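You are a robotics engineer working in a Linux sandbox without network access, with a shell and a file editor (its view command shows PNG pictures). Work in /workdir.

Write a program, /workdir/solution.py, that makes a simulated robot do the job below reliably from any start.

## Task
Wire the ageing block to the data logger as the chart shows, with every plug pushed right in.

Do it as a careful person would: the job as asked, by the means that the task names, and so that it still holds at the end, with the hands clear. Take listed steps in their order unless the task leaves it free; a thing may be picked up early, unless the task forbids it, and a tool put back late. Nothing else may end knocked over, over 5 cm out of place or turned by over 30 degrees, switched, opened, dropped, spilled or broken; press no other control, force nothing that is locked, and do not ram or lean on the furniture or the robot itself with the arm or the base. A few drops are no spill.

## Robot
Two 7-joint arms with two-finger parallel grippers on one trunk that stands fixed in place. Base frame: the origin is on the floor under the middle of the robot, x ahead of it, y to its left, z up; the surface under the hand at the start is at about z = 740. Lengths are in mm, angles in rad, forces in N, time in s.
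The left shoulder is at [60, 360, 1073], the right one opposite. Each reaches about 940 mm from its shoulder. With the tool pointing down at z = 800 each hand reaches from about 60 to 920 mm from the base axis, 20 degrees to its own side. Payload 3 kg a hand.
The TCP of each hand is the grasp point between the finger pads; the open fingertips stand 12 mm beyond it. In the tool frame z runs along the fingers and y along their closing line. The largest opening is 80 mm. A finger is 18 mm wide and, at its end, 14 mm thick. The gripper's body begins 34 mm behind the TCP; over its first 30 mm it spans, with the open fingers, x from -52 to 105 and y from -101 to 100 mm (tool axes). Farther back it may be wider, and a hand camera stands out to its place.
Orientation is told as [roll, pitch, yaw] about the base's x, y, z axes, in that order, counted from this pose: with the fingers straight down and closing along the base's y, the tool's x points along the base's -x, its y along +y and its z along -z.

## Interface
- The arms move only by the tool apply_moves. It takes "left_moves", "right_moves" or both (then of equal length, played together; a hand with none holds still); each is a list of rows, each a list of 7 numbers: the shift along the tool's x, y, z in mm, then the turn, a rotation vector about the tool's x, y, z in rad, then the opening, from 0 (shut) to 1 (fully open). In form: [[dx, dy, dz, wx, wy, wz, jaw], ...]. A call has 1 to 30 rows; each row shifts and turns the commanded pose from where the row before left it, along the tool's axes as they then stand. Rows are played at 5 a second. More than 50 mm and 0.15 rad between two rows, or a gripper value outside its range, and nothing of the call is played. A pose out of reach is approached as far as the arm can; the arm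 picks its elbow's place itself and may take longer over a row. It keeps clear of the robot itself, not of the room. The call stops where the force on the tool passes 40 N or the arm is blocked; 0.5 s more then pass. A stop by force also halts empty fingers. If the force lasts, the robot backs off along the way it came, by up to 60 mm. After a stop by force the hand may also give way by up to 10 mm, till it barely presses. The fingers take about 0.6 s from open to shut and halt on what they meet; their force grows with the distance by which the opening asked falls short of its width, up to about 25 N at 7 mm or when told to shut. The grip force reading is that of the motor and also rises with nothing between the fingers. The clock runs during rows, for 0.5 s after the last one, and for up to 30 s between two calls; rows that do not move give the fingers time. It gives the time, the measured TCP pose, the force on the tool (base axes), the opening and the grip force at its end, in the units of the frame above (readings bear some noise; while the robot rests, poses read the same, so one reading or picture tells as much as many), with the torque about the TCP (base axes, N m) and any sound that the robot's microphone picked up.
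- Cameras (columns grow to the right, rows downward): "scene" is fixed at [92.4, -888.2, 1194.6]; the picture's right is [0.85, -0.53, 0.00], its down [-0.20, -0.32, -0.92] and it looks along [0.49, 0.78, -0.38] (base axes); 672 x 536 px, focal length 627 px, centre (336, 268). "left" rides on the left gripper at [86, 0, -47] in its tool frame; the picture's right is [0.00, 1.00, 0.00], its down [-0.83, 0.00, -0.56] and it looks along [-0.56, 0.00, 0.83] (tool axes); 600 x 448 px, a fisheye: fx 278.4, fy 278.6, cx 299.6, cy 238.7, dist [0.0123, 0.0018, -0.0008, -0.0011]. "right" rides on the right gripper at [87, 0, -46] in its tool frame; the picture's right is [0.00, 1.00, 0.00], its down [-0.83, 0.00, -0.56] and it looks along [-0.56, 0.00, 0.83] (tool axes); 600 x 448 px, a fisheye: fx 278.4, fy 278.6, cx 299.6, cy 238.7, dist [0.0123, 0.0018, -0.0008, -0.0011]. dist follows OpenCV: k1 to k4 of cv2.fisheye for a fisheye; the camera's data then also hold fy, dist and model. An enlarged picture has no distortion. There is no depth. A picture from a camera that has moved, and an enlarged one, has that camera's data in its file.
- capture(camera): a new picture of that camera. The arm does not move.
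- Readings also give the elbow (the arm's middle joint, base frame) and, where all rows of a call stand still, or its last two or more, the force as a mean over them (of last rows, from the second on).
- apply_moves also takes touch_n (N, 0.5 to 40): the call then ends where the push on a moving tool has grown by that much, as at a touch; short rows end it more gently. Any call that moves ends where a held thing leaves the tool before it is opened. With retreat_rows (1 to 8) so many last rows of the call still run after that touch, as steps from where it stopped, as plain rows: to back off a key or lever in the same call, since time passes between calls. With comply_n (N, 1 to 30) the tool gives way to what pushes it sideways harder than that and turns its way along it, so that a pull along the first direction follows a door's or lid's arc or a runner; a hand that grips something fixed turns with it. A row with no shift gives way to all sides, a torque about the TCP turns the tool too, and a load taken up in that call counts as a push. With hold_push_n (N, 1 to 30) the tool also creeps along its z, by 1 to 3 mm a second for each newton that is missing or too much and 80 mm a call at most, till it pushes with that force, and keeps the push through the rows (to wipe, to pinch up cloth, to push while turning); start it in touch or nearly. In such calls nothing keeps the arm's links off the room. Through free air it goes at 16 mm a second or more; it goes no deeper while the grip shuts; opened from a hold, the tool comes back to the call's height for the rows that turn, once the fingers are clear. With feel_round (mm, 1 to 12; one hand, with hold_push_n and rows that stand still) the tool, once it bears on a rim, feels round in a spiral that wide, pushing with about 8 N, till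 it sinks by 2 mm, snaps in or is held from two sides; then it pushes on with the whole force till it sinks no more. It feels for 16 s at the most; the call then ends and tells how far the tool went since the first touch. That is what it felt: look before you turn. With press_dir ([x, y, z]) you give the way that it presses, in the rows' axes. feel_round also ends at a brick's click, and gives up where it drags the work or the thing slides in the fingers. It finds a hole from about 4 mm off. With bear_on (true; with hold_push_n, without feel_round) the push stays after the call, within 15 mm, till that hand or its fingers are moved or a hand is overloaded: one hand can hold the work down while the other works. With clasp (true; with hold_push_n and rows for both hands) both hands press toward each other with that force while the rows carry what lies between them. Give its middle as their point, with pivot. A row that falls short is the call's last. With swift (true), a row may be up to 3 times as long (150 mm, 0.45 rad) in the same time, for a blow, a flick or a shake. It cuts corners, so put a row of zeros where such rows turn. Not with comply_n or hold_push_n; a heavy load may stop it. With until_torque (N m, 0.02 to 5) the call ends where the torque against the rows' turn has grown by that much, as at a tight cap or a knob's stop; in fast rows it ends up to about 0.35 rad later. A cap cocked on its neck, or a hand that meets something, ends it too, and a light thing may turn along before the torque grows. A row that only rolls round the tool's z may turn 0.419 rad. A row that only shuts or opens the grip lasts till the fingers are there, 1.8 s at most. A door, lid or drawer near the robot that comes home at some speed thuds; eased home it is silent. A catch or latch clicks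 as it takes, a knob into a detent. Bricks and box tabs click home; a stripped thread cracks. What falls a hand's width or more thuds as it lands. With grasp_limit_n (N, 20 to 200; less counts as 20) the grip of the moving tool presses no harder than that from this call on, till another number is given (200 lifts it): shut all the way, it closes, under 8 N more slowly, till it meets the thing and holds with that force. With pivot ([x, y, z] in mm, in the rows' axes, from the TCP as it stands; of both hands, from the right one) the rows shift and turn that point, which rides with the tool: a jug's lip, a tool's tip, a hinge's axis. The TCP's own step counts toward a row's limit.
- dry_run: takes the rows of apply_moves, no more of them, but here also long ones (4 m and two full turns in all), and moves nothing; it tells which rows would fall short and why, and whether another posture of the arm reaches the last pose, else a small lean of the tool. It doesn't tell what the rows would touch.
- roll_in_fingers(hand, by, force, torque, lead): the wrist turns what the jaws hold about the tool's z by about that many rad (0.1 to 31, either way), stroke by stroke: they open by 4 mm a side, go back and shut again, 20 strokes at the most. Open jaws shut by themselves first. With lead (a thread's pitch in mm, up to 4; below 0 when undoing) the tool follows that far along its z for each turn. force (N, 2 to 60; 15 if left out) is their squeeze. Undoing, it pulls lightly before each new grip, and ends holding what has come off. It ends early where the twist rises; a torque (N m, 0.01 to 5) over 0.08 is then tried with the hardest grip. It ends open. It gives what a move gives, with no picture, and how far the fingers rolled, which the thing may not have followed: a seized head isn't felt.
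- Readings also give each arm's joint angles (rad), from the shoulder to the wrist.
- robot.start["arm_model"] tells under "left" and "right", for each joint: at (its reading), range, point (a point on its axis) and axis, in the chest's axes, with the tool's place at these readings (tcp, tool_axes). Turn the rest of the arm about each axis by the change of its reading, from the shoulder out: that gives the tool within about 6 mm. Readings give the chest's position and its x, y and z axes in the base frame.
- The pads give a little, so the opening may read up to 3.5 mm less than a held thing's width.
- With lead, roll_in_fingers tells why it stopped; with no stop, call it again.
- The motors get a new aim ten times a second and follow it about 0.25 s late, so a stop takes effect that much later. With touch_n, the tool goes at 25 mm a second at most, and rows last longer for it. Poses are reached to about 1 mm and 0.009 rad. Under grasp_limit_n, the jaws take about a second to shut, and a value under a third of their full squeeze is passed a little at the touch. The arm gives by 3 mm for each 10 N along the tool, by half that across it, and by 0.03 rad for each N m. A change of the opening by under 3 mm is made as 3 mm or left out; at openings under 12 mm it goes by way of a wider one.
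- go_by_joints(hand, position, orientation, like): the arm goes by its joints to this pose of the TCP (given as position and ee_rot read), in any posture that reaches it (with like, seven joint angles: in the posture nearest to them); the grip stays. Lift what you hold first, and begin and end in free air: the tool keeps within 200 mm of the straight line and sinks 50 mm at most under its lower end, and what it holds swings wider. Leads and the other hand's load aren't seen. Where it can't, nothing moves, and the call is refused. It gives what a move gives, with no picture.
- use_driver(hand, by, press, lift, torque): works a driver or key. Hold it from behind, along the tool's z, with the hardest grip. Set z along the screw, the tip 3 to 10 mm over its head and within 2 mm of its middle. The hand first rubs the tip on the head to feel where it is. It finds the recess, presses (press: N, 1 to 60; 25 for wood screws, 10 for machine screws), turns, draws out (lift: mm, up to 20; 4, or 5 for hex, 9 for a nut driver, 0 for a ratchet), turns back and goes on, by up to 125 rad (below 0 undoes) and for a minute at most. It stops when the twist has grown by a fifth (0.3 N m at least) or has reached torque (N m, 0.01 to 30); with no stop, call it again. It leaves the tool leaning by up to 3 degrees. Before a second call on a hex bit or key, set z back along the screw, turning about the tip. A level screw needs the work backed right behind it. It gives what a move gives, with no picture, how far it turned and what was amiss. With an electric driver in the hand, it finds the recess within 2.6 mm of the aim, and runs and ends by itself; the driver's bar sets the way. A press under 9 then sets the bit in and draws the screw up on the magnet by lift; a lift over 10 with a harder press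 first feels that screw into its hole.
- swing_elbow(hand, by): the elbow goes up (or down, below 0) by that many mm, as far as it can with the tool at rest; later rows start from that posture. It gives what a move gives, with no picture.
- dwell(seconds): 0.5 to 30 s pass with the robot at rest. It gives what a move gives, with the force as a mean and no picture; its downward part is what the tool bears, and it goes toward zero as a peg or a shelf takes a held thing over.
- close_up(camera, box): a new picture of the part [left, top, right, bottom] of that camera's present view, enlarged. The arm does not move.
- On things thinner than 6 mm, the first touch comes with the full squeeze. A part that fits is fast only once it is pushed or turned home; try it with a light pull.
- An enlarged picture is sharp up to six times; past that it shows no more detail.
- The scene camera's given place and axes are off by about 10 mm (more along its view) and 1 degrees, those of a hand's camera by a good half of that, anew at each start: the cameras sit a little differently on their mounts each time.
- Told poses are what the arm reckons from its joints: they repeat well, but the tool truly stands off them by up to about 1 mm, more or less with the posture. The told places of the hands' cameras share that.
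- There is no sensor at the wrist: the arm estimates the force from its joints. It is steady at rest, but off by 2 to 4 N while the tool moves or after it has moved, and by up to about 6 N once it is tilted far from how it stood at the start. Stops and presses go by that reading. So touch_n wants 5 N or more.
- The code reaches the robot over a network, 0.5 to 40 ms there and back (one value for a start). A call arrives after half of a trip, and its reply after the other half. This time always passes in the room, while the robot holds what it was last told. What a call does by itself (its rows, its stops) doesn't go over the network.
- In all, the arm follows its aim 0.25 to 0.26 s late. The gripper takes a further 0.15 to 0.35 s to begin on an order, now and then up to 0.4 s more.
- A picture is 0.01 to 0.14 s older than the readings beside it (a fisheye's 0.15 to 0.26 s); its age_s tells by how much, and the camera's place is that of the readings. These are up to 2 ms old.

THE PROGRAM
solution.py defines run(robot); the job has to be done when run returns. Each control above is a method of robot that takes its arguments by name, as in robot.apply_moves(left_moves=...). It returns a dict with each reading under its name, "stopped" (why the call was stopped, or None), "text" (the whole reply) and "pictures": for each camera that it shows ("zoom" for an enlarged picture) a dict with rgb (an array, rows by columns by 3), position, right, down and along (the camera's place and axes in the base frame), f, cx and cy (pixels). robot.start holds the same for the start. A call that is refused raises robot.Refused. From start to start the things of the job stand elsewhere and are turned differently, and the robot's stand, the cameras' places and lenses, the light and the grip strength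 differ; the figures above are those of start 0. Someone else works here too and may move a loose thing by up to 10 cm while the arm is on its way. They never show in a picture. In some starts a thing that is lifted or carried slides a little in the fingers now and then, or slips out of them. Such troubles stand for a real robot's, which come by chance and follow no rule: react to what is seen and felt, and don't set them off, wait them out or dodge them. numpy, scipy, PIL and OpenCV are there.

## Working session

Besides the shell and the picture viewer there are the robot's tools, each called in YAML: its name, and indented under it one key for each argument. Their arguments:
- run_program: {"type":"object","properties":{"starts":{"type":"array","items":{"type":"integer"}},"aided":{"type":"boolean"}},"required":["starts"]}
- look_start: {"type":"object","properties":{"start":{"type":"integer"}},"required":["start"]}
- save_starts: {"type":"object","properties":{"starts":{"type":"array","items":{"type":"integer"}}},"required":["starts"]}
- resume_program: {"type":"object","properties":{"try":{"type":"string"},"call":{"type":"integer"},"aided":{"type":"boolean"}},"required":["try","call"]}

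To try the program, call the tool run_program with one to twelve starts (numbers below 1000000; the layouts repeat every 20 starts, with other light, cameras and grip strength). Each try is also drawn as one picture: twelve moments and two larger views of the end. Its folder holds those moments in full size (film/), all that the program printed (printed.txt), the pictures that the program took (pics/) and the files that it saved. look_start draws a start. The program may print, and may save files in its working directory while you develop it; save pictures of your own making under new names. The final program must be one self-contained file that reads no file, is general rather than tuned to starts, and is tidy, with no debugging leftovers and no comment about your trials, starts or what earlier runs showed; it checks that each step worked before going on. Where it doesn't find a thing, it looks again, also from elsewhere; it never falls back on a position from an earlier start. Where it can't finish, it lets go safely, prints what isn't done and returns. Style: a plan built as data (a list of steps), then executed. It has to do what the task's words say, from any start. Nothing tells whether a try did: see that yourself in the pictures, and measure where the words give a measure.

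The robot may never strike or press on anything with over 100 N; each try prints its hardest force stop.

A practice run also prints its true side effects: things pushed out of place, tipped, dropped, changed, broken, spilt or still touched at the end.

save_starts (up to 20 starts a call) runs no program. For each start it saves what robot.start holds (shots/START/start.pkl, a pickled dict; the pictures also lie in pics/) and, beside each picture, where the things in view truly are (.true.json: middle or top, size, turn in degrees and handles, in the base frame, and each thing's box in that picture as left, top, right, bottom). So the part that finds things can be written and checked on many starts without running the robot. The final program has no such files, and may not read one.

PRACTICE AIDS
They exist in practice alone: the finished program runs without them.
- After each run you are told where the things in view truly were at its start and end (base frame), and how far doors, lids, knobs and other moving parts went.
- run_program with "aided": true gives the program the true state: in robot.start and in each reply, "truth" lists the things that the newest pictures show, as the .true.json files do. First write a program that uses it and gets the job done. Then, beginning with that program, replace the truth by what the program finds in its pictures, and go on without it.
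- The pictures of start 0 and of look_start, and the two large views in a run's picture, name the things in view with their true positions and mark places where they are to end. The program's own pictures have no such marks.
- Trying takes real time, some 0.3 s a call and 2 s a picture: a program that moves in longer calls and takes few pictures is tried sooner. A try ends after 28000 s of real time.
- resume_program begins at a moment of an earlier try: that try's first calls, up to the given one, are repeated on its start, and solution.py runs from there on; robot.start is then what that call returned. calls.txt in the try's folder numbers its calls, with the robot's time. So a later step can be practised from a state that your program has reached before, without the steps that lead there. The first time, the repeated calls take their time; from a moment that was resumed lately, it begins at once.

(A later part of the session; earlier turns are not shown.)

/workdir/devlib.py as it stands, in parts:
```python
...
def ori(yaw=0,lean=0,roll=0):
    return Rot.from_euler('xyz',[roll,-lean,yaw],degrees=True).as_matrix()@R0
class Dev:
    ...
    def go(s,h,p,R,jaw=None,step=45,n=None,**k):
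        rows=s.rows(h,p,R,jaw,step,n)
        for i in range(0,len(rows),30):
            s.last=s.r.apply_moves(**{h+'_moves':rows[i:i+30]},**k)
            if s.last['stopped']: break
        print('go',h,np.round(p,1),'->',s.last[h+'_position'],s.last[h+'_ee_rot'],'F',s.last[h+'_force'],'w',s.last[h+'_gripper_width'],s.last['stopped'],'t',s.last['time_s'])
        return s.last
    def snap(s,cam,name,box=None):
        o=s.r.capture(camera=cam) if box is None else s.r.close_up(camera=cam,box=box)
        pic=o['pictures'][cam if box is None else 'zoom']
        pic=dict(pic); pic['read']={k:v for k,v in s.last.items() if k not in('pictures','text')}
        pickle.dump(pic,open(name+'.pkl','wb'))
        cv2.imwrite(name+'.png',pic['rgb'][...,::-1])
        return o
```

run_program:
  starts: [0]
  aided: true

```text
start 0: the program ran to its end; ended at 9 s after 15 calls; force stops 0; side effects: none; picture: runs/002_start0/film.png
truly, at the start (base frame, mm): red lead middle [504.0, -344.0, 742.0]; red plug middle [645.0, -335.0, 746.0], turned -97.0 degrees; red plug middle [639.0, -384.0, 746.0], turned -97.0 degrees; yellow lead middle [457.0, 398.0, 742.0]; yellow plug middle [597.0, 382.0, 746.0], turned -107.0 degrees; yellow plug middle [583.0, 334.0, 746.0], turned -107.0 degrees; green lead middle [561.0, -12.0, 742.0]; green plug middle [545.0, -156.0, 746.0], turned 151.0 degrees; green plug middle [502.0, -131.0, 746.0], turned 151.0 degrees; blue lead middle [442.0, 282.0, 742.0]; blue plug middle [581.0, 261.0, 746.0], turned -109.0 degrees; blue plug middle [565.0, 214.0, 746.0], turned -109.0 degrees; black lead middle [530.0, -558.0, 742.0]; black plug middle [638.0, -467.0, 746.0], turned -60.0 degrees; black plug middle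 [663.0, -510.0, 746.0], turned -60.0 degrees; ageing block middle [654.0, 49.0, 800.0], turned -89.0 degrees
truly, at the end (base frame, mm): red lead middle [504.0, -344.0, 742.0]; red plug middle [645.0, -335.0, 746.0], turned -97.0 degrees; red plug middle [639.0, -384.0, 746.0], turned -97.0 degrees; yellow lead middle [457.0, 398.0, 742.0]; yellow plug middle [597.0, 382.0, 746.0], turned -107.0 degrees; yellow plug middle [583.0, 334.0, 746.0], turned -107.0 degrees; green lead middle [561.0, -12.0, 742.0]; green plug middle [545.0, -156.0, 746.0], turned 151.0 degrees; green plug middle [502.0, -131.0, 746.0], turned 151.0 degrees; blue lead middle [442.0, 282.0, 742.0]; blue plug middle [581.0, 261.0, 746.0], turned -109.0 degrees; blue plug middle [565.0, 214.0, 746.0], turned -109.0 degrees; black lead middle [530.0, -558.0, 742.0]; black plug middle [638.0, -467.0, 746.0], turned -60.0 degrees; black plug middle [663.0, -510.0, 746.0], turned -60.0 degrees; ageing block middle [654.0, 49.0, 800.0], turned -89.0 degrees
top_z': 746.0}, {'name': 'black plug', 'centre': [638.0, -467.0, 746.0], 'size': [22.0, 13.0, 56.0], 'yaw': -60.0, 'tilt': 90, 'foot_top_z': [740.0, 753.0]}, {'name': 'black plug', 'centre': [663.0, -510.0, 746.0], 'size': [22.0, 13.0, 56.0], 'yaw': -60.0, 'tilt': 90, 'foot_top_z': [740.0, 753.0]}, {'name': 'ageing block', 'centre': [654.0, 49.0, 800.0], 'size': [210.0, 120.0, 120.0], 'yaw': -89.0, 'tilt': 0, 'foot_top_z': [740.0, 860.0]}]
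go right [ 640 -360  830] -> [639.4, -359.9, 830.0] [0.002, 0.003, 0.002] F [0.6, 0.8, 0.1] w 80.1 None t 1.9
time_s: 1.9
left_position: [640.4, 114.0, 1125.3]
left_ee_rot: [0.0, 0.0, 0.0]
left_force: [0.0, -0.6, 1.2]
left_ft_torque: [0.12, -0.15, 0.0]
left_gripper_width: 80.1
left_grip_force: 0.0
left_joint angles: [0.316, 0.227, 0.094, 1.635, -0.023, 1.281, 0.414]
left_elbow: [201.1, 306.0, 1363.1]
right_position: [639.4, -359.9, 830.0]
right_ee_rot: [0.002, 0.003, 0.002]
right_force: [0.6, 0.8, 0.1]
right_ft_torque: [-0.03, 0.21, -0.18]
right_gripper_width: 80.1
right_grip_force: 0.0
right_joint angles: [-0.026, 0.471, 0.026, 2.105, -0.019, 0.569, 0.012]
right_elbow: [276.9, -363.9, 1316.9]
right joints allow a turn about the tool's z of: [2.793, -4.363]
chest position: [-0.2, 0.1, 1073.1]
chest axes: [[1.0, 0.0, 0.0003], [0.0, 1.0, -0.0001], [-0.0003, 0.0001, 1.0]]
dict_keys(['stopped', 'text', 'time_s', 'left_position', 'left_ee_rot', 'left_force', 'left_ft_torque', 'left_gripper_width', 'left_grip_force', 'left_joint angles', 'left_elbow', 'right_position', 'right_ee_rot', 'right_force', 'right_ft_torque', 'right_gripper_width', 'right_grip_force', 'right_joint angles', 'right_elbow', "right joints allow a turn about the tool's z of", 'chest position', 'chest axes', 'truth', 'pictures']) dict_keys([])
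2.70 times; it has an f, cx and cy of its own {'position': array([ 552.5, -360.1,  877.2]), 'right': array([-0.0022,  1.    ,  0.0015]), 'down': array([0.8275, 0.0009, 0.5615]), 'along': array([ 0.5615,  0.0024, -0.8275]), 'f': 750.4, 'cx': 298.5, 'cy': 433.5, 'age_s': 0.211}
go right [ 500 -300  900] -> [500.2, -299.6, 899.3] [-0.004, -0.003, -0.002] F [1.8, 0.8, 0.6] w 80.1 None t 3.5
go right [ 520 -180  820] -> [520.7, -180.4, 820.8] [0.004, -0.346, -0.005] F [2.1, -2.0, -0.3] w 80.1 None t 5.1
go right [520  40 820] -> [518.9, 40.7, 818.8] [-0.003, -0.349, -0.005] F [2.7, -1.7, -0.7] w 80.1 None t 6.7
go right [ 470 -100  900] -> [471.1, -100.4, 901.0] [0.005, -0.698, 0.005] F [3.1, -1.4, -1.0] w 80.1 None t 8.9
```

```bash
cd /workdir; ls runs/002_start0 runs/002_start0/*/; cat > mont.py <<'E'
import sys,cv2,numpy as np
def mont(files,out,cols=3,h=None):
    ims=[cv2.imread(f) if isinstance(f,str) else f for f in files]
    if h: ims=[cv2.resize(i,(int(i.shape[1]*h/i.shape[0]),h),interpolation=cv2.INTER_AREA if h<i.shape[0] else cv2.INTER_CUBIC) for i in ims]
    H=max(i.shape[0] for i in ims);W=max(i.shape[1] for i in ims)
    rows=(len(ims)+cols-1)//cols
    M=np.zeros((rows*H,cols*W,3),np.uint8)
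    for k,i in enumerate(ims): M[k//cols*H:k//cols*H+i.shape[0],k%cols*W:k%cols*W+i.shape[1]]=i
    cv2.imwrite(out,M)
if __name__=='__main__':
    mont(sys.argv[4:],sys.argv[1],int(sys.argv[2]),int(sys.argv[3]) or None)
E
cd runs/002_start0; python3 ../../mont.py ../../v/m.png 3 0 a1.png a2.png a3.png a4.png a5.png a6.png a7.png a8.png a9.png
```

```text
runs/002_start0:
a1.pkl
a1.png
a10.pkl
a10.png
a2.pkl
a2.png
a3.pkl
a3.png
a4.pkl
a4.png
a5.pkl
a5.png
a6.pkl
a6.png
a7.pkl
a7.png
a8.pkl
a8.png
a9.pkl
a9.png
calls.txt
film
film.png
pics
printed.txt
solution.py

runs/002_start0/film/:
00_0s.png
01_0s.png
02_0s.png
03_5s.png
04_5s.png
05_5s.png
06_5s.png
07_5s.png
08_5s.png
09_9s.png
10_9s.png
11_9s.png

runs/002_start0/pics/:
000_left.json
000_left.png
000_right.json
000_right.png
000_scene.json
000_scene.png
002_right.json
002_right.png
003_zoom.json
003_zoom.png
004_zoom.json
004_zoom.png
008_right.json
008_right.png
009_zoom.json
009_zoom.png
010_zoom.json
010_zoom.png
012_right.json
012_right.png
013_zoom.json
013_zoom.png
015_right.json
015_right.png
016_left.json
016_left.png
```

View /workdir/v/m.png

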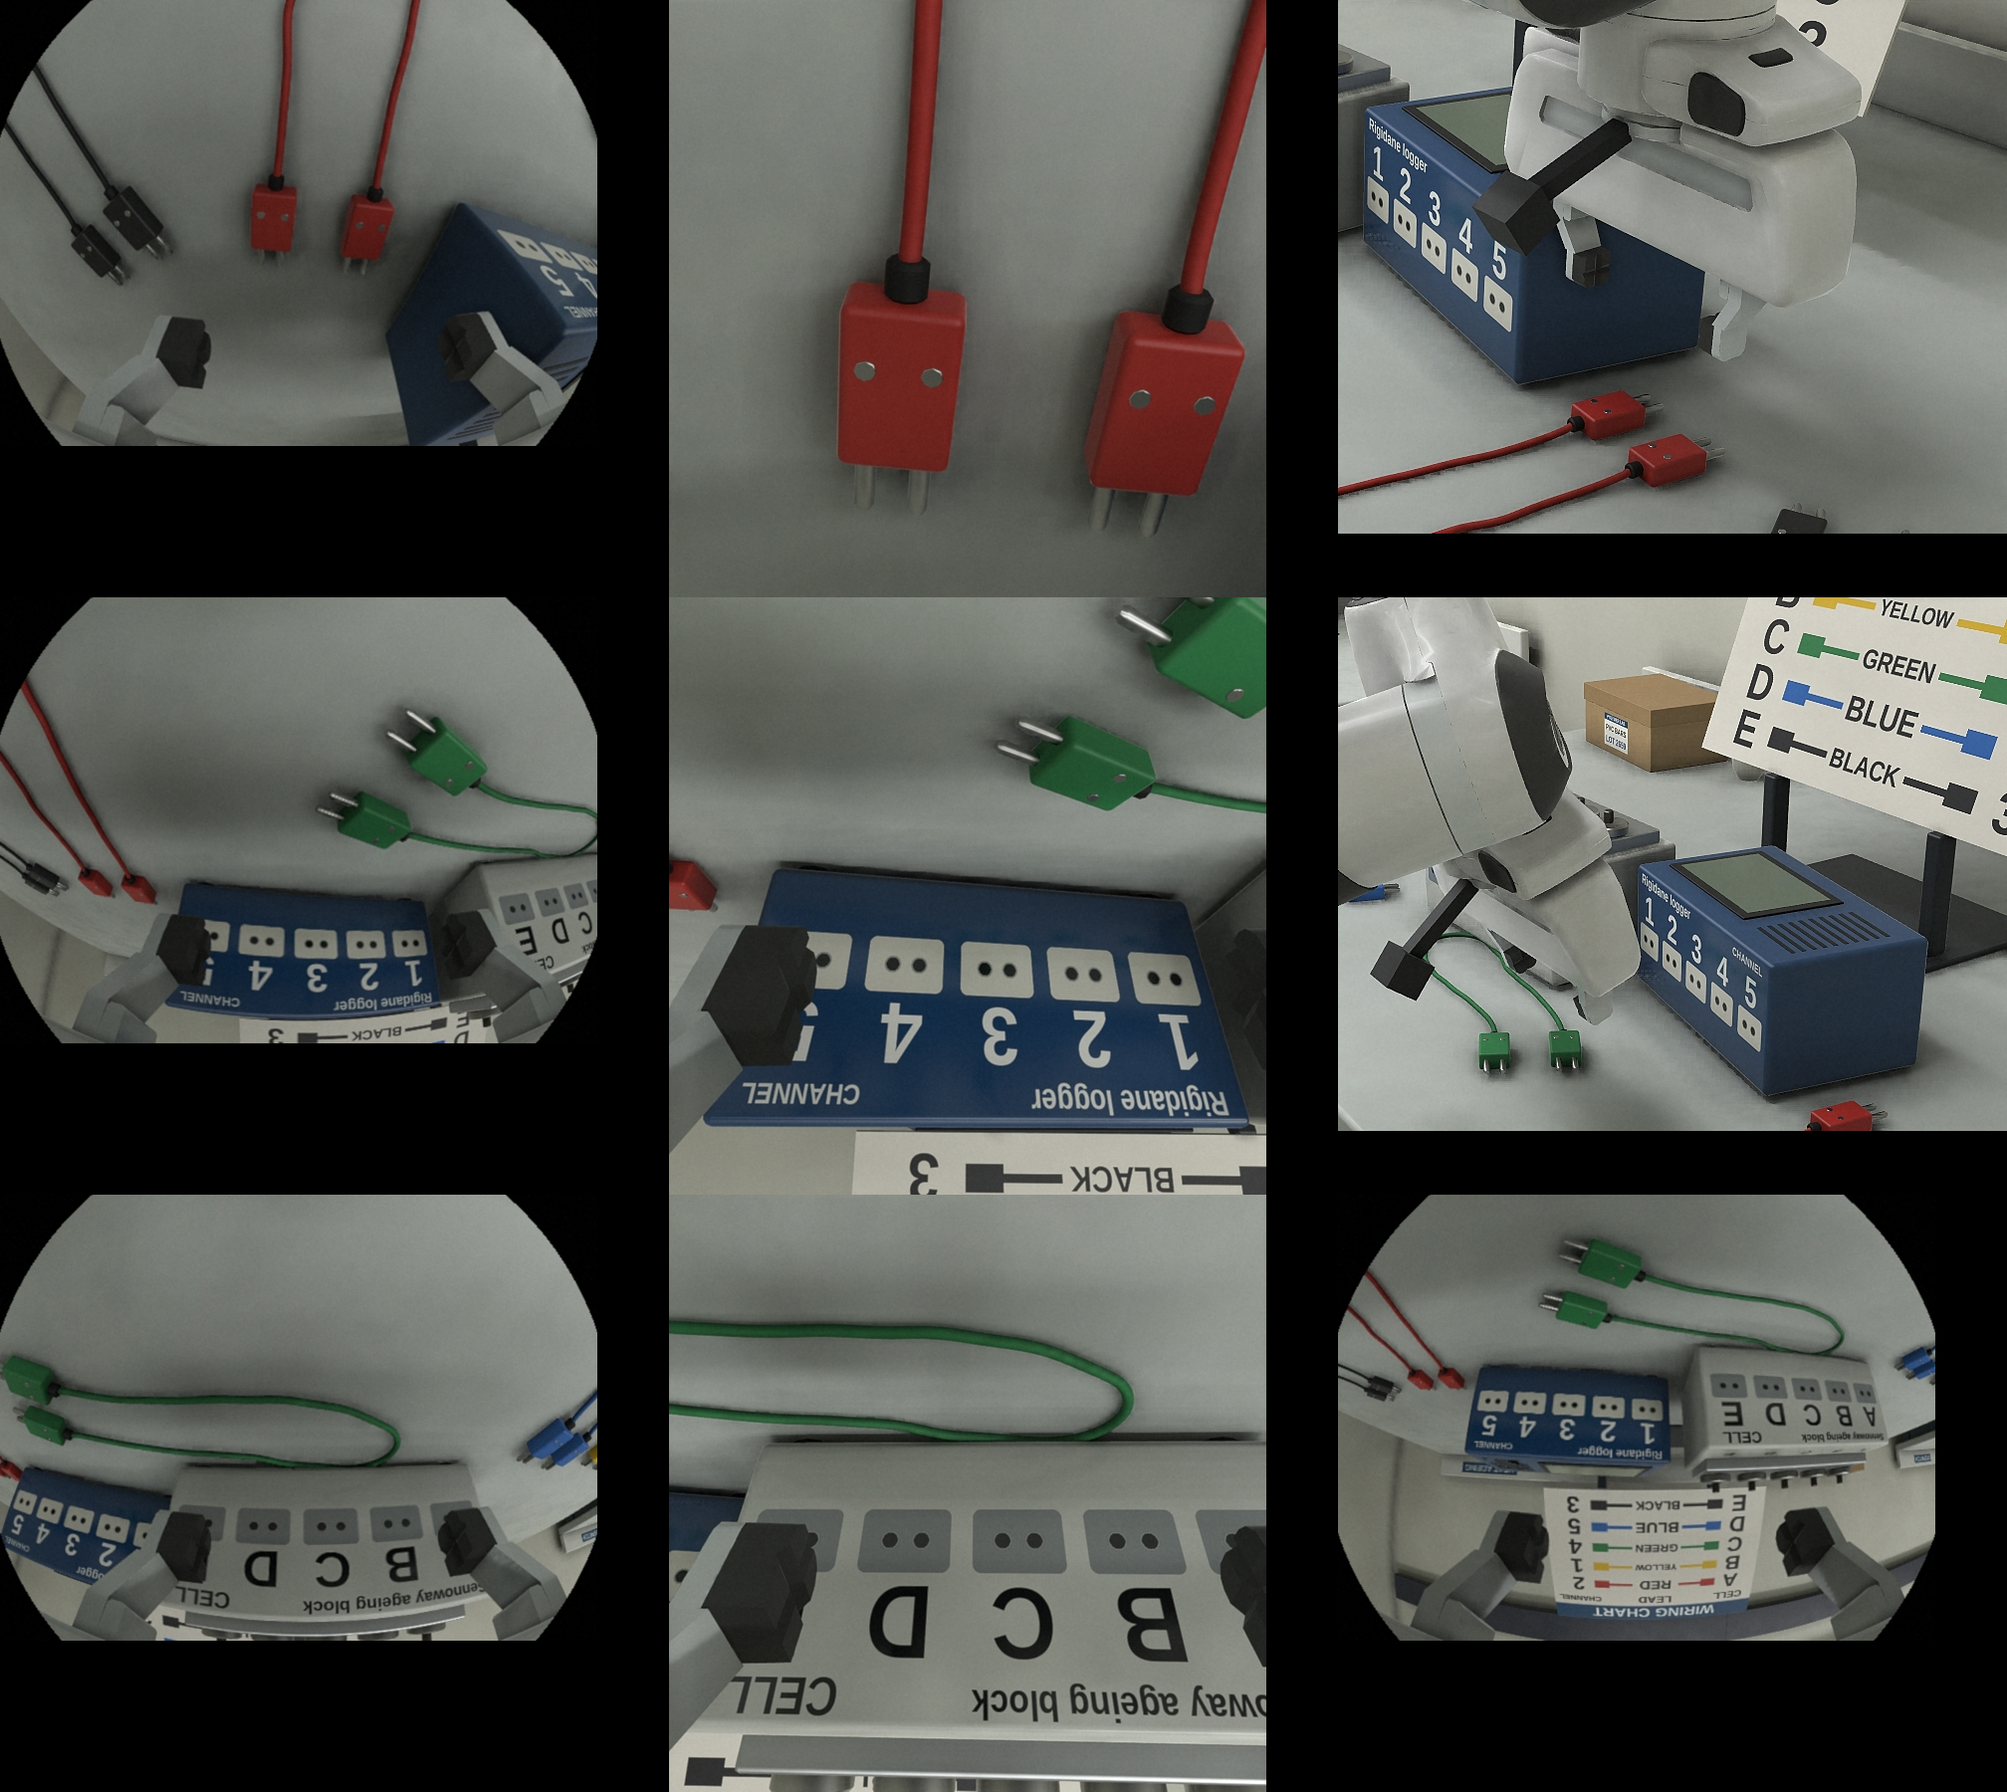

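```bash
cd /workdir; cat > cam.py <<'E'
import numpy as np, pickle, cv2
def load(f): return pickle.load(open(f,'rb'))
def axes(p): return np.array([p['right'],p['down'],p['along']],float)
def project(p,X):
    c=(np.asarray(X,float)-p['position'])@axes(p).T
    if p.get('model')=='fisheye':
        r=np.hypot(c[...,0],c[...,1])+1e-9; th=np.arctan2(r,c[...,2]); k=p['dist']; t2=th*th
        td=th*(1+t2*(k[0]+t2*(k[1]+t2*(k[2]+t2*k[3]))))
        return np.stack([p['cx']+p['f']*td*c[...,0]/r,p['cy']+p['fy']*td*c[...,1]/r],-1)
    return np.stack([p['cx']+p['f']*c[...,0]/c[...,2],p['cy']+p['f']*c[...,1]/c[...,2]],-1)
def ray(p,uv):
    uv=np.asarray(uv,float)
    x=(uv[...,0]-p['cx'])/p['f']; y=(uv[...,1]-p['cy'])/p.get('fy',p['f'])
    if p.get('model')=='fisheye':
        td=np.hypot(x,y)+1e-9; th=td.copy(); k=p['dist']
        for _ in range(6):
            t2=th*th; th=td/(1+t2*(k[0]+t2*(k[1]+t2*(k[2]+t2*k[3]))))
        d=np.stack([np.sin(th)*x/td,np.sin(th)*y/td,np.cos(th)],-1)
    else:
        d=np.stack([x,y,np.ones_like(x)],-1); d/=np.linalg.norm(d,axis=-1,keepdims=True)
    return d@axes(p)
def tri(obs):
    A=np.zeros((3,3));b=np.zeros(3)
    for p,uv in obs:
        d=ray(p,uv);M=np.eye(3)-np.outer(d,d);A+=M;b+=M@p['position']
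    return np.linalg.solve(A,b)
def onplane(p,uv,p0,n):
    d=ray(p,uv); t=(np.asarray(p0)-p['position'])@n/(d@n)
    return p['position']+d*t[...,None]
def rect(p,o,ex,ey,w,h,res):
    u,v=np.meshgrid((np.arange(int(w*res))+.5)/res-w/2,(np.arange(int(h*res))+.5)/res-h/2)
    X=np.asarray(o)+u[...,None]*np.asarray(ex)+v[...,None]*np.asarray(ey)
    uv=project(p,X).astype(np.float32)
    return cv2.remap(p['rgb'],uv[...,0],uv[...,1],cv2.INTER_CUBIC)
E
python3 - <<'E'
from cam import *
from mont import mont
R='runs/002_start0/'
P={k:load(R+f'a{k}.pkl') for k in range(1,10)}
def hole(p,uv,r=6):
    g=cv2.cvtColor(p['rgb'],cv2.COLOR_RGB2GRAY).astype(float)
    u,v=map(int,uv)
    for _ in range(3):
        w=g[v-r:v+r+1,u-r:u+r+1]; w=np.clip((w.max()+w.min())/2-w,0,None)
        yy,xx=np.mgrid[v-r:v+r+1,u-r:u+r+1]; c=np.array([(w*xx).sum(),(w*yy).sum()])/w.sum(); u,v=np.round(c).astype(int)
    return c
a5=[(897,968),(923,969),(989,972),(1014,974),(1076,978),(1100,979),(1160,982),(1181,984)]
a9=[(1531,1409),(1541,1409),(1571,1411),(1582,1411),(1611,1412),(1621,1413),(1649,1416),(1659,1416)]
for a,b in zip(a5,a9):
    print(tri([(P[5],hole(P[5],(a[0]-672,a[1]-600),10)),(P[9],hole(P[9],(b[0]-1344,b[1]-1200),4))]).round(1))
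a8=[(894,1546),(926,1546),(1007,1546),(1039,1547),(1123,1547),(1155,1547)]
a9=[(1772,1392),(1782,1392),(1811,1394),(1820,1395),(1843,1397),(1850,1398)]
for a,b in zip(a8,a9):
    print(tri([(P[8],hole(P[8],(a[0]-672,a[1]-1200),11)),(P[9],hole(P[9],(b[0]-1344,b[1]-1200),3))]).round(1))
i1=rect(P[2],[639,-384,753],[0,-1,0],[-1,0,0],80,80,10)
i2=rect(P[2],[639,-384,746.5],[0,-1,0],[-1,0,0],80,80,10)
mont([i1[...,::-1],i2[...,::-1]],'v/m.png',2)
E
grep -o "data logger[^}]*}" -r runs/002_start0/printed.txt shots/1/pics/*true.json | head -3; grep -o "wiring chart[^}]*}" -r shots/*/pics/*true.json | head -3
```

```text
[ 614.8 -210.   784.4]
[ 616.9 -199.1  784.5]
[ 622.4 -171.3  784.6]
[ 624.2 -160.5  784.8]
[ 628.7 -132.6  785.2]
[ 630.8 -121.7  785.3]
[635.3 -94.  785.8]
[637.4 -83.1 785.8]
[576.7  13.2 784.8]
[576.2  24.2 785. ]
[574.7  52.4 785.4]
[574.2  63.3 785.5]
[572.6  91.1 786. ]
[571.7 101.7 786.4]
shots/1/pics/000_left.true.json:data logger", "centre": [746.0, -190.0, 790.0], "size": [210.0, 120.0, 100.0], "yaw": -93.0, "tilt": 0, "foot_top_z": [740.0, 840.0], "box": [47, 226, 171, 317]}
shots/1/pics/000_right.true.json:data logger", "centre": [746.0, -190.0, 790.0], "size": [210.0, 120.0, 100.0], "yaw": -93.0, "tilt": 0, "foot_top_z": [740.0, 840.0], "box": [297, 232, 438, 325]}
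shots/1/pics/000_scene.true.json:data logger", "centre": [746.0, -190.0, 790.0], "size": [210.0, 120.0, 100.0], "yaw": -93.0, "tilt": 0, "foot_top_z": [740.0, 840.0], "box": [268, 185, 380, 275]}
shots/12/pics/000_left.true.json:wiring chart", "centre": [831.0, 30.0, 936.0], "size": [420.0, 160.0, 392.0], "yaw": -91.0, "tilt": 0, "foot_top_z": [740.0, 1132.0], "box": [18, 199, 395, 469]}
shots/12/pics/000_right.true.json:wiring chart", "centre": [831.0, 30.0, 936.0], "size": [420.0, 160.0, 392.0], "yaw": -91.0, "tilt": 0, "foot_top_z": [740.0, 1132.0], "box": [408, 259, 619, 460]}
shots/12/pics/000_scene.true.json:wiring chart", "centre": [831.0, 30.0, 936.0], "size": [420.0, 160.0, 392.0], "yaw": -91.0, "tilt": 0, "foot_top_z": [740.0, 1132.0], "box": [80, 75, 357, 372]}
```

View /workdir/v/m.png

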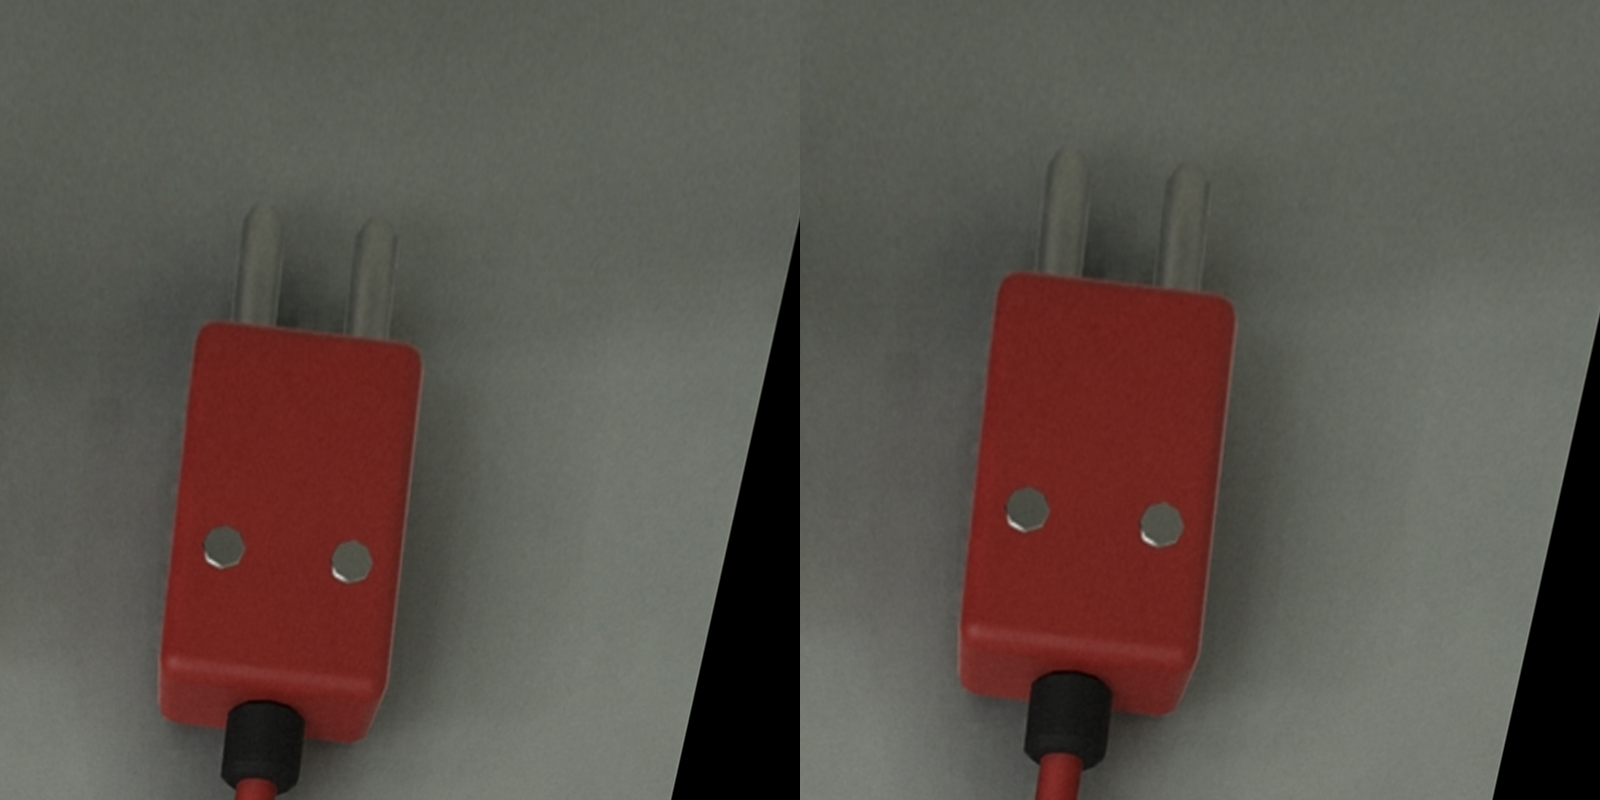

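```bash
cd /workdir; cat > solution.py <<'E'
import sys; sys.path.insert(0,'/workdir')
from devlib import *
def run(robot):
    d=Dev(robot)
    d.go('left',[450,350,1000],ori(0,0))
    k=0
    for p,o in [([470,-100,900],ori(0,30)),([500,-180,850],ori(0,10)),([520,-20,840],ori(0,20)),([500,-200,850],ori(35,15)),([500,50,850],ori(-35,15)),([500,-100,860],ori(0,15,25)),([500,-100,860],ori(0,15,-25)),([540,-120,900],ori(0,0))]:
        d.go('right',p,o)
        r=d.snap('right',f'b{k}')
        r=d.snap('right',f'z{k}',[150,150,450,374])
        print([t for t in r['truth'] if 'plug' not in t['name'] and 'lead' not in t['name']] if isinstance(r['truth'],list) else r['truth'])
        k+=1
    d.go('right',[450,-100,900],ori(0,0),jaw=0.275)
    d.snap('right','f0'); d.snap('right','f1',[200,270,400,420])
    d.go('left',[450,300,950],ori(-90,0))
    d.go('left',[450,200,950],ori(-90,55))
    d.snap('left','g0'); d.snap('left','g1',[150,130,450,354])
    d.go('right',[450,-100,900],ori(90,0))
    d.snap('left','g2'); d.snap('left','g3',[150,130,450,354])
E
```

```text
(no output)
```

run_program:
  starts: [0]
  aided: true

```text
start 0: the program ran to its end; ended at 27 s after 35 calls; force stops 0; side effects: none; picture: runs/003_start0/film.png
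truly, at the start (base frame, mm): red lead middle [504.0, -344.0, 742.0]; red plug middle [645.0, -335.0, 746.0], turned -97.0 degrees; red plug middle [639.0, -384.0, 746.0], turned -97.0 degrees; yellow lead middle [457.0, 398.0, 742.0]; yellow plug middle [597.0, 382.0, 746.0], turned -107.0 degrees; yellow plug middle [583.0, 334.0, 746.0], turned -107.0 degrees; green lead middle [561.0, -12.0, 742.0]; green plug middle [545.0, -156.0, 746.0], turned 151.0 degrees; green plug middle [502.0, -131.0, 746.0], turned 151.0 degrees; blue lead middle [442.0, 282.0, 742.0]; blue plug middle [581.0, 261.0, 746.0], turned -109.0 degrees; blue plug middle [565.0, 214.0, 746.0], turned -109.0 degrees; black lead middle [530.0, -558.0, 742.0]; black plug middle [638.0, -467.0, 746.0], turned -60.0 degrees; black plug middle [663.0, -510.0, 746.0], turned -60.0 degrees; ageing block middle [654.0, 49.0, 800.0], turned -89.0 degrees
truly, at the end (base frame, mm): red lead middle [504.0, -344.0, 742.0]; red plug middle [645.0, -335.0, 746.0], turned -97.0 degrees; red plug middle [639.0, -384.0, 746.0], turned -97.0 degrees; yellow lead middle [457.0, 398.0, 742.0]; yellow plug middle [597.0, 382.0, 746.0], turned -107.0 degrees; yellow plug middle [583.0, 334.0, 746.0], turned -107.0 degrees; green lead middle [561.0, -12.0, 742.0]; green plug middle [545.0, -156.0, 746.0], turned 151.0 degrees; green plug middle [502.0, -131.0, 746.0], turned 151.0 degrees; blue lead middle [442.0, 282.0, 742.0]; blue plug middle [581.0, 261.0, 746.0], turned -109.0 degrees; blue plug middle [565.0, 214.0, 746.0], turned -109.0 degrees; black lead middle [530.0, -558.0, 742.0]; black plug middle [638.0, -467.0, 746.0], turned -60.0 degrees; black plug middle [663.0, -510.0, 746.0], turned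 -60.0 degrees; ageing block middle [654.0, 49.0, 800.0], turned -89.0 degrees
ht [ 470 -100  900] -> [470.1, -100.2, 900.3] [-0.002, -0.52, 0.0] F [2.2, -0.4, 0.1] w 80.1 None t 4.3
[{'name': 'ageing block', 'centre': [654.0, 49.0, 800.0], 'size': [210.0, 120.0, 120.0], 'yaw': -89.0, 'tilt': 0, 'foot_top_z': [740.0, 860.0]}]
go right [ 500 -180  850] -> [500.0, -180.0, 849.9] [0.005, -0.173, 0.005] F [-0.1, 0.4, 0.0] w 80.1 None t 5.5
[{'name': 'data logger', 'centre': [701.0, -190.0, 790.0], 'size': [210.0, 120.0, 100.0], 'yaw': -101.0, 'tilt': 0, 'foot_top_z': [740.0, 840.0]}]
go right [520 -20 840] -> [521.5, -21.5, 839.9] [-0.002, -0.349, -0.005] F [1.9, -1.9, -1.1] w 80.1 None t 7.6
[{'name': 'ageing block', 'centre': [654.0, 49.0, 800.0], 'size': [210.0, 120.0, 120.0], 'yaw': -89.0, 'tilt': 0, 'foot_top_z': [740.0, 860.0]}]
go right [ 500 -200  850] -> [499.7, -200.5, 849.8] [-0.003, -0.269, 0.614] F [1.9, -0.5, -0.3] w 80.1 None t 9.2
[{'name': 'data logger', 'centre': [701.0, -190.0, 790.0], 'size': [210.0, 120.0, 100.0], 'yaw': -101.0, 'tilt': 0, 'foot_top_z': [740.0, 840.0]}]
go right [500  50 850] -> [500.2, 52.0, 848.9] [-0.005, -0.265, -0.613] F [0.7, -0.2, -0.1] w 80.1 None t 11.7
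[{'name': 'ageing block', 'centre': [654.0, 49.0, 800.0], 'size': [210.0, 120.0, 120.0], 'yaw': -89.0, 'tilt': 0, 'foot_top_z': [740.0, 860.0]}]
go right [ 500 -100  860] -> [500.2, -100.3, 860.3] [0.443, -0.259, -0.002] F [1.7, 1.1, -0.5] w 80.1 None t 13.7
[{'name': 'ageing block', 'centre': [654.0, 49.0, 800.0], 'size': [210.0, 120.0, 120.0], 'yaw': -89.0, 'tilt': 0, 'foot_top_z': [740.0, 860.0]}]
go right [ 500 -100  860] -> [500.1, -99.4, 860.3] [-0.442, -0.262, 0.003] F [1.9, 0.4, 0.2] w 80.1 None t 16.4
[{'name': 'ageing block', 'centre': [654.0, 49.0, 800.0], 'size': [210.0, 120.0, 120.0], 'yaw': -89.0, 'tilt': 0, 'foot_top_z': [740.0, 860.0]}]
go right [ 540 -120  900] -> [541.1, -120.6, 899.6] [0.005, 0.003, -0.002] F [0.3, -0.4, 0.0] w 80.1 None t 17.9
[{'name': 'data logger', 'centre': [701.0, -190.0, 790.0], 'size': [210.0, 120.0, 100.0], 'yaw': -101.0, 'tilt': 0, 'foot_top_z': [740.0, 840.0]}]
go right [ 450 -100  900] -> [449.2, -99.8, 899.2] [-0.002, -0.002, 0.005] F [0.4, 1.7, -0.3] w 22.0 None t 19.2
go left [450 300 950] -> [451.1, 300.9, 949.5] [0.0, 0.004, -1.576] F [1.2, -0.2, -0.2] w 80.1 None t 22.1
go left [450 200 950] -> [450.2, 199.9, 950.9] [-0.003, -0.965, -1.559] F [3.0, -0.4, -1.5] w 80.1 None t 24.1
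go right [ 450 -100  900] -> [449.5, -100.0, 901.4] [0.002, -0.004, 1.57] F [0.8, 0.3, -1.4] w 22.0 None t 27.0
```

```bash
cd /workdir/runs/003_start0; python3 ../../mont.py ../../v/m.png 3 448 f0.png f1.png g0.png g1.png g2.png g3.png; python3 - <<'E'
import sys; sys.path.insert(0,'/workdir')
from cam import *
from mont import mont
p=load('g1.pkl');q=load('g3.pkl')
i1=rect(p,[450,-100,990],[1,0,0],[0,0,-1],320,280,3)
i2=rect(q,[450,-100,990],[1,0,0],[0,0,-1],320,280,3)
for im in (i1,i2):
    for x in range(0,960,60): cv2.line(im,(x,0),(x,840),(255,0,0) if x!=480 else (0,255,0),1)
    for y in range(30,840,60): cv2.line(im,(0,y),(960,y),(255,0,0) if y!=690 else (0,255,0),1)
mont([i1[...,::-1],i2[...,::-1]],'/workdir/v/m2.png',2)
E
```

```text
(no output)
```

View /workdir/v/m.png

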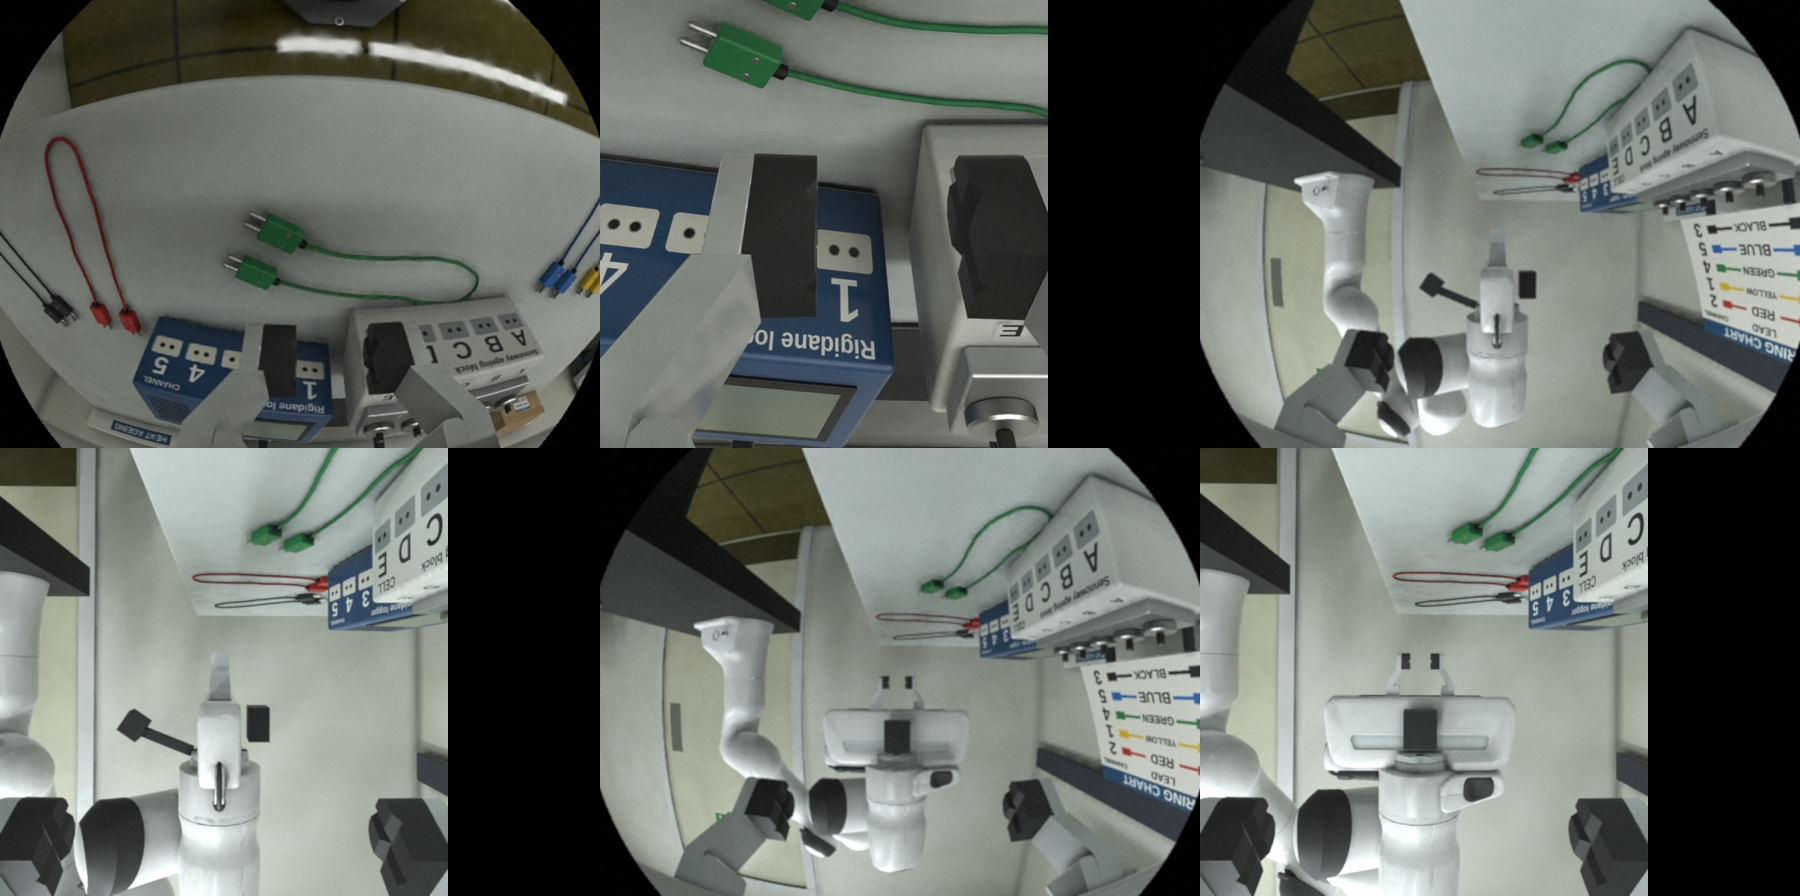

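View /workdir/v/m2.png

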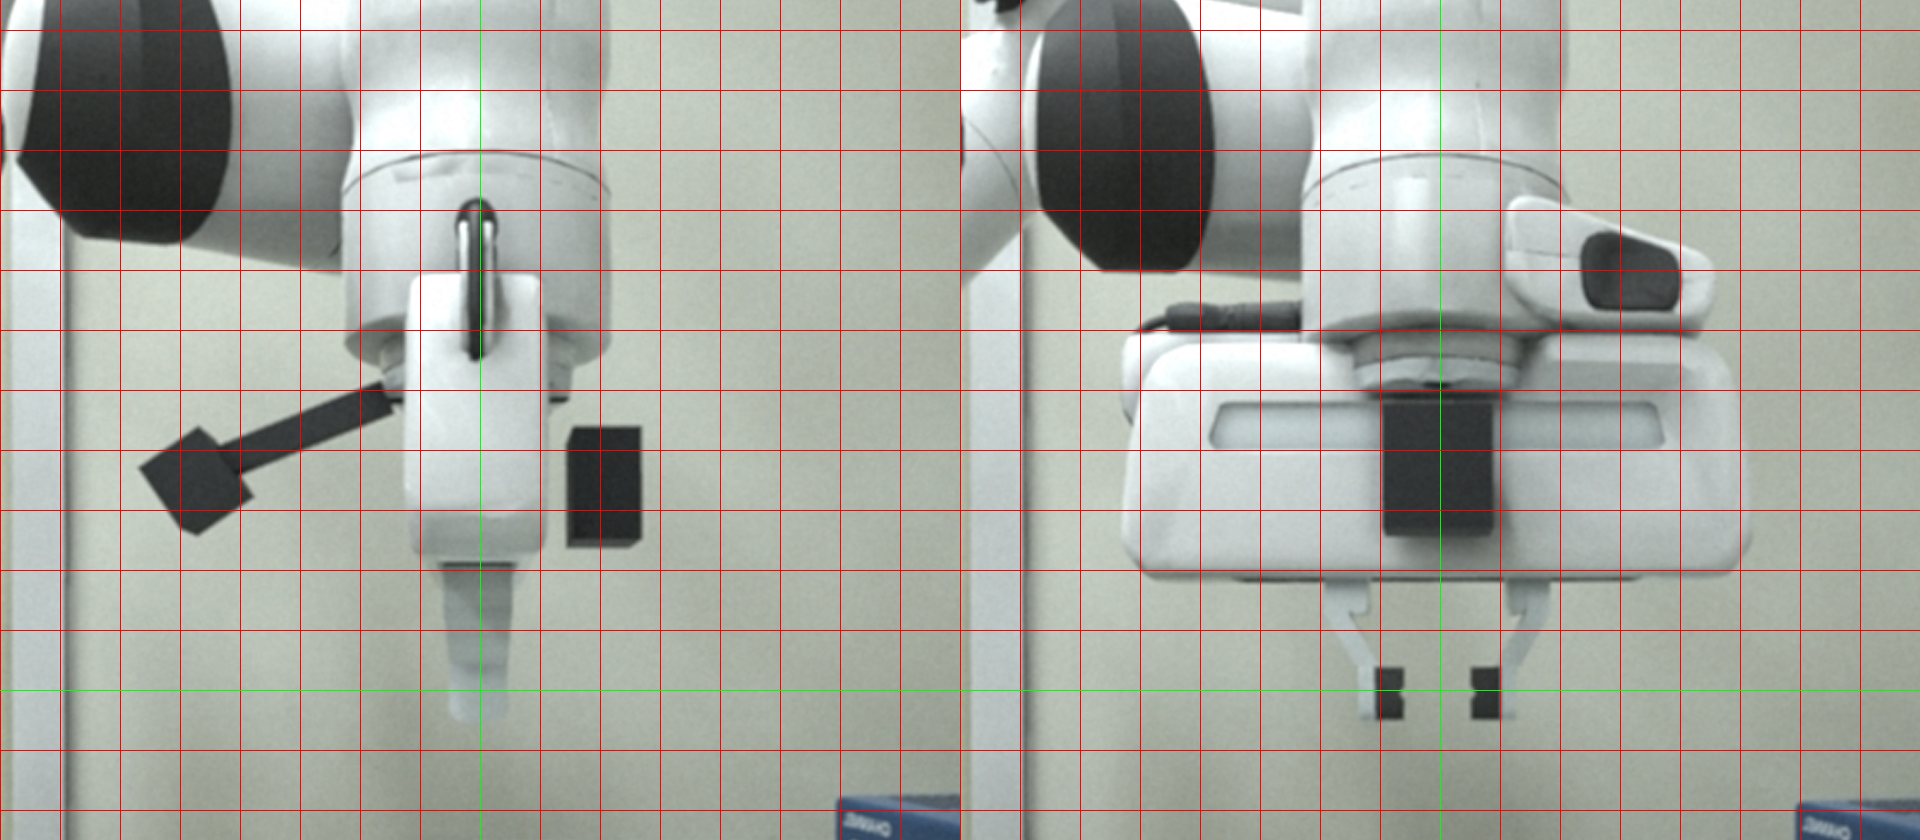

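```bash
cd /workdir; python3 - <<'E'
from cam import *
from mont import mont
R='runs/003_start0/'
ims=[]
for f,c,yaw in [('z1',[623,-166,790],-10),('z2',[575,58,790],2),('b1',[623,-166,790],-10),('b2',[575,58,790],2)]:
    p=load(R+f+'.pkl'); a=np.radians(yaw)
    im=rect(p,c,[np.sin(a),-np.cos(a),0],[0,0,-1],240,140,4)
    for x in range(0,960,40): cv2.line(im,(x,270),(x,290),(255,0,0),1)
    for y in range(0,560,40): cv2.line(im,(470,y),(490,y),(255,0,0),1)
    ims.append(im[...,::-1])
mont(ims,'v/m.png',2)
E
```

```text
(no output)
```

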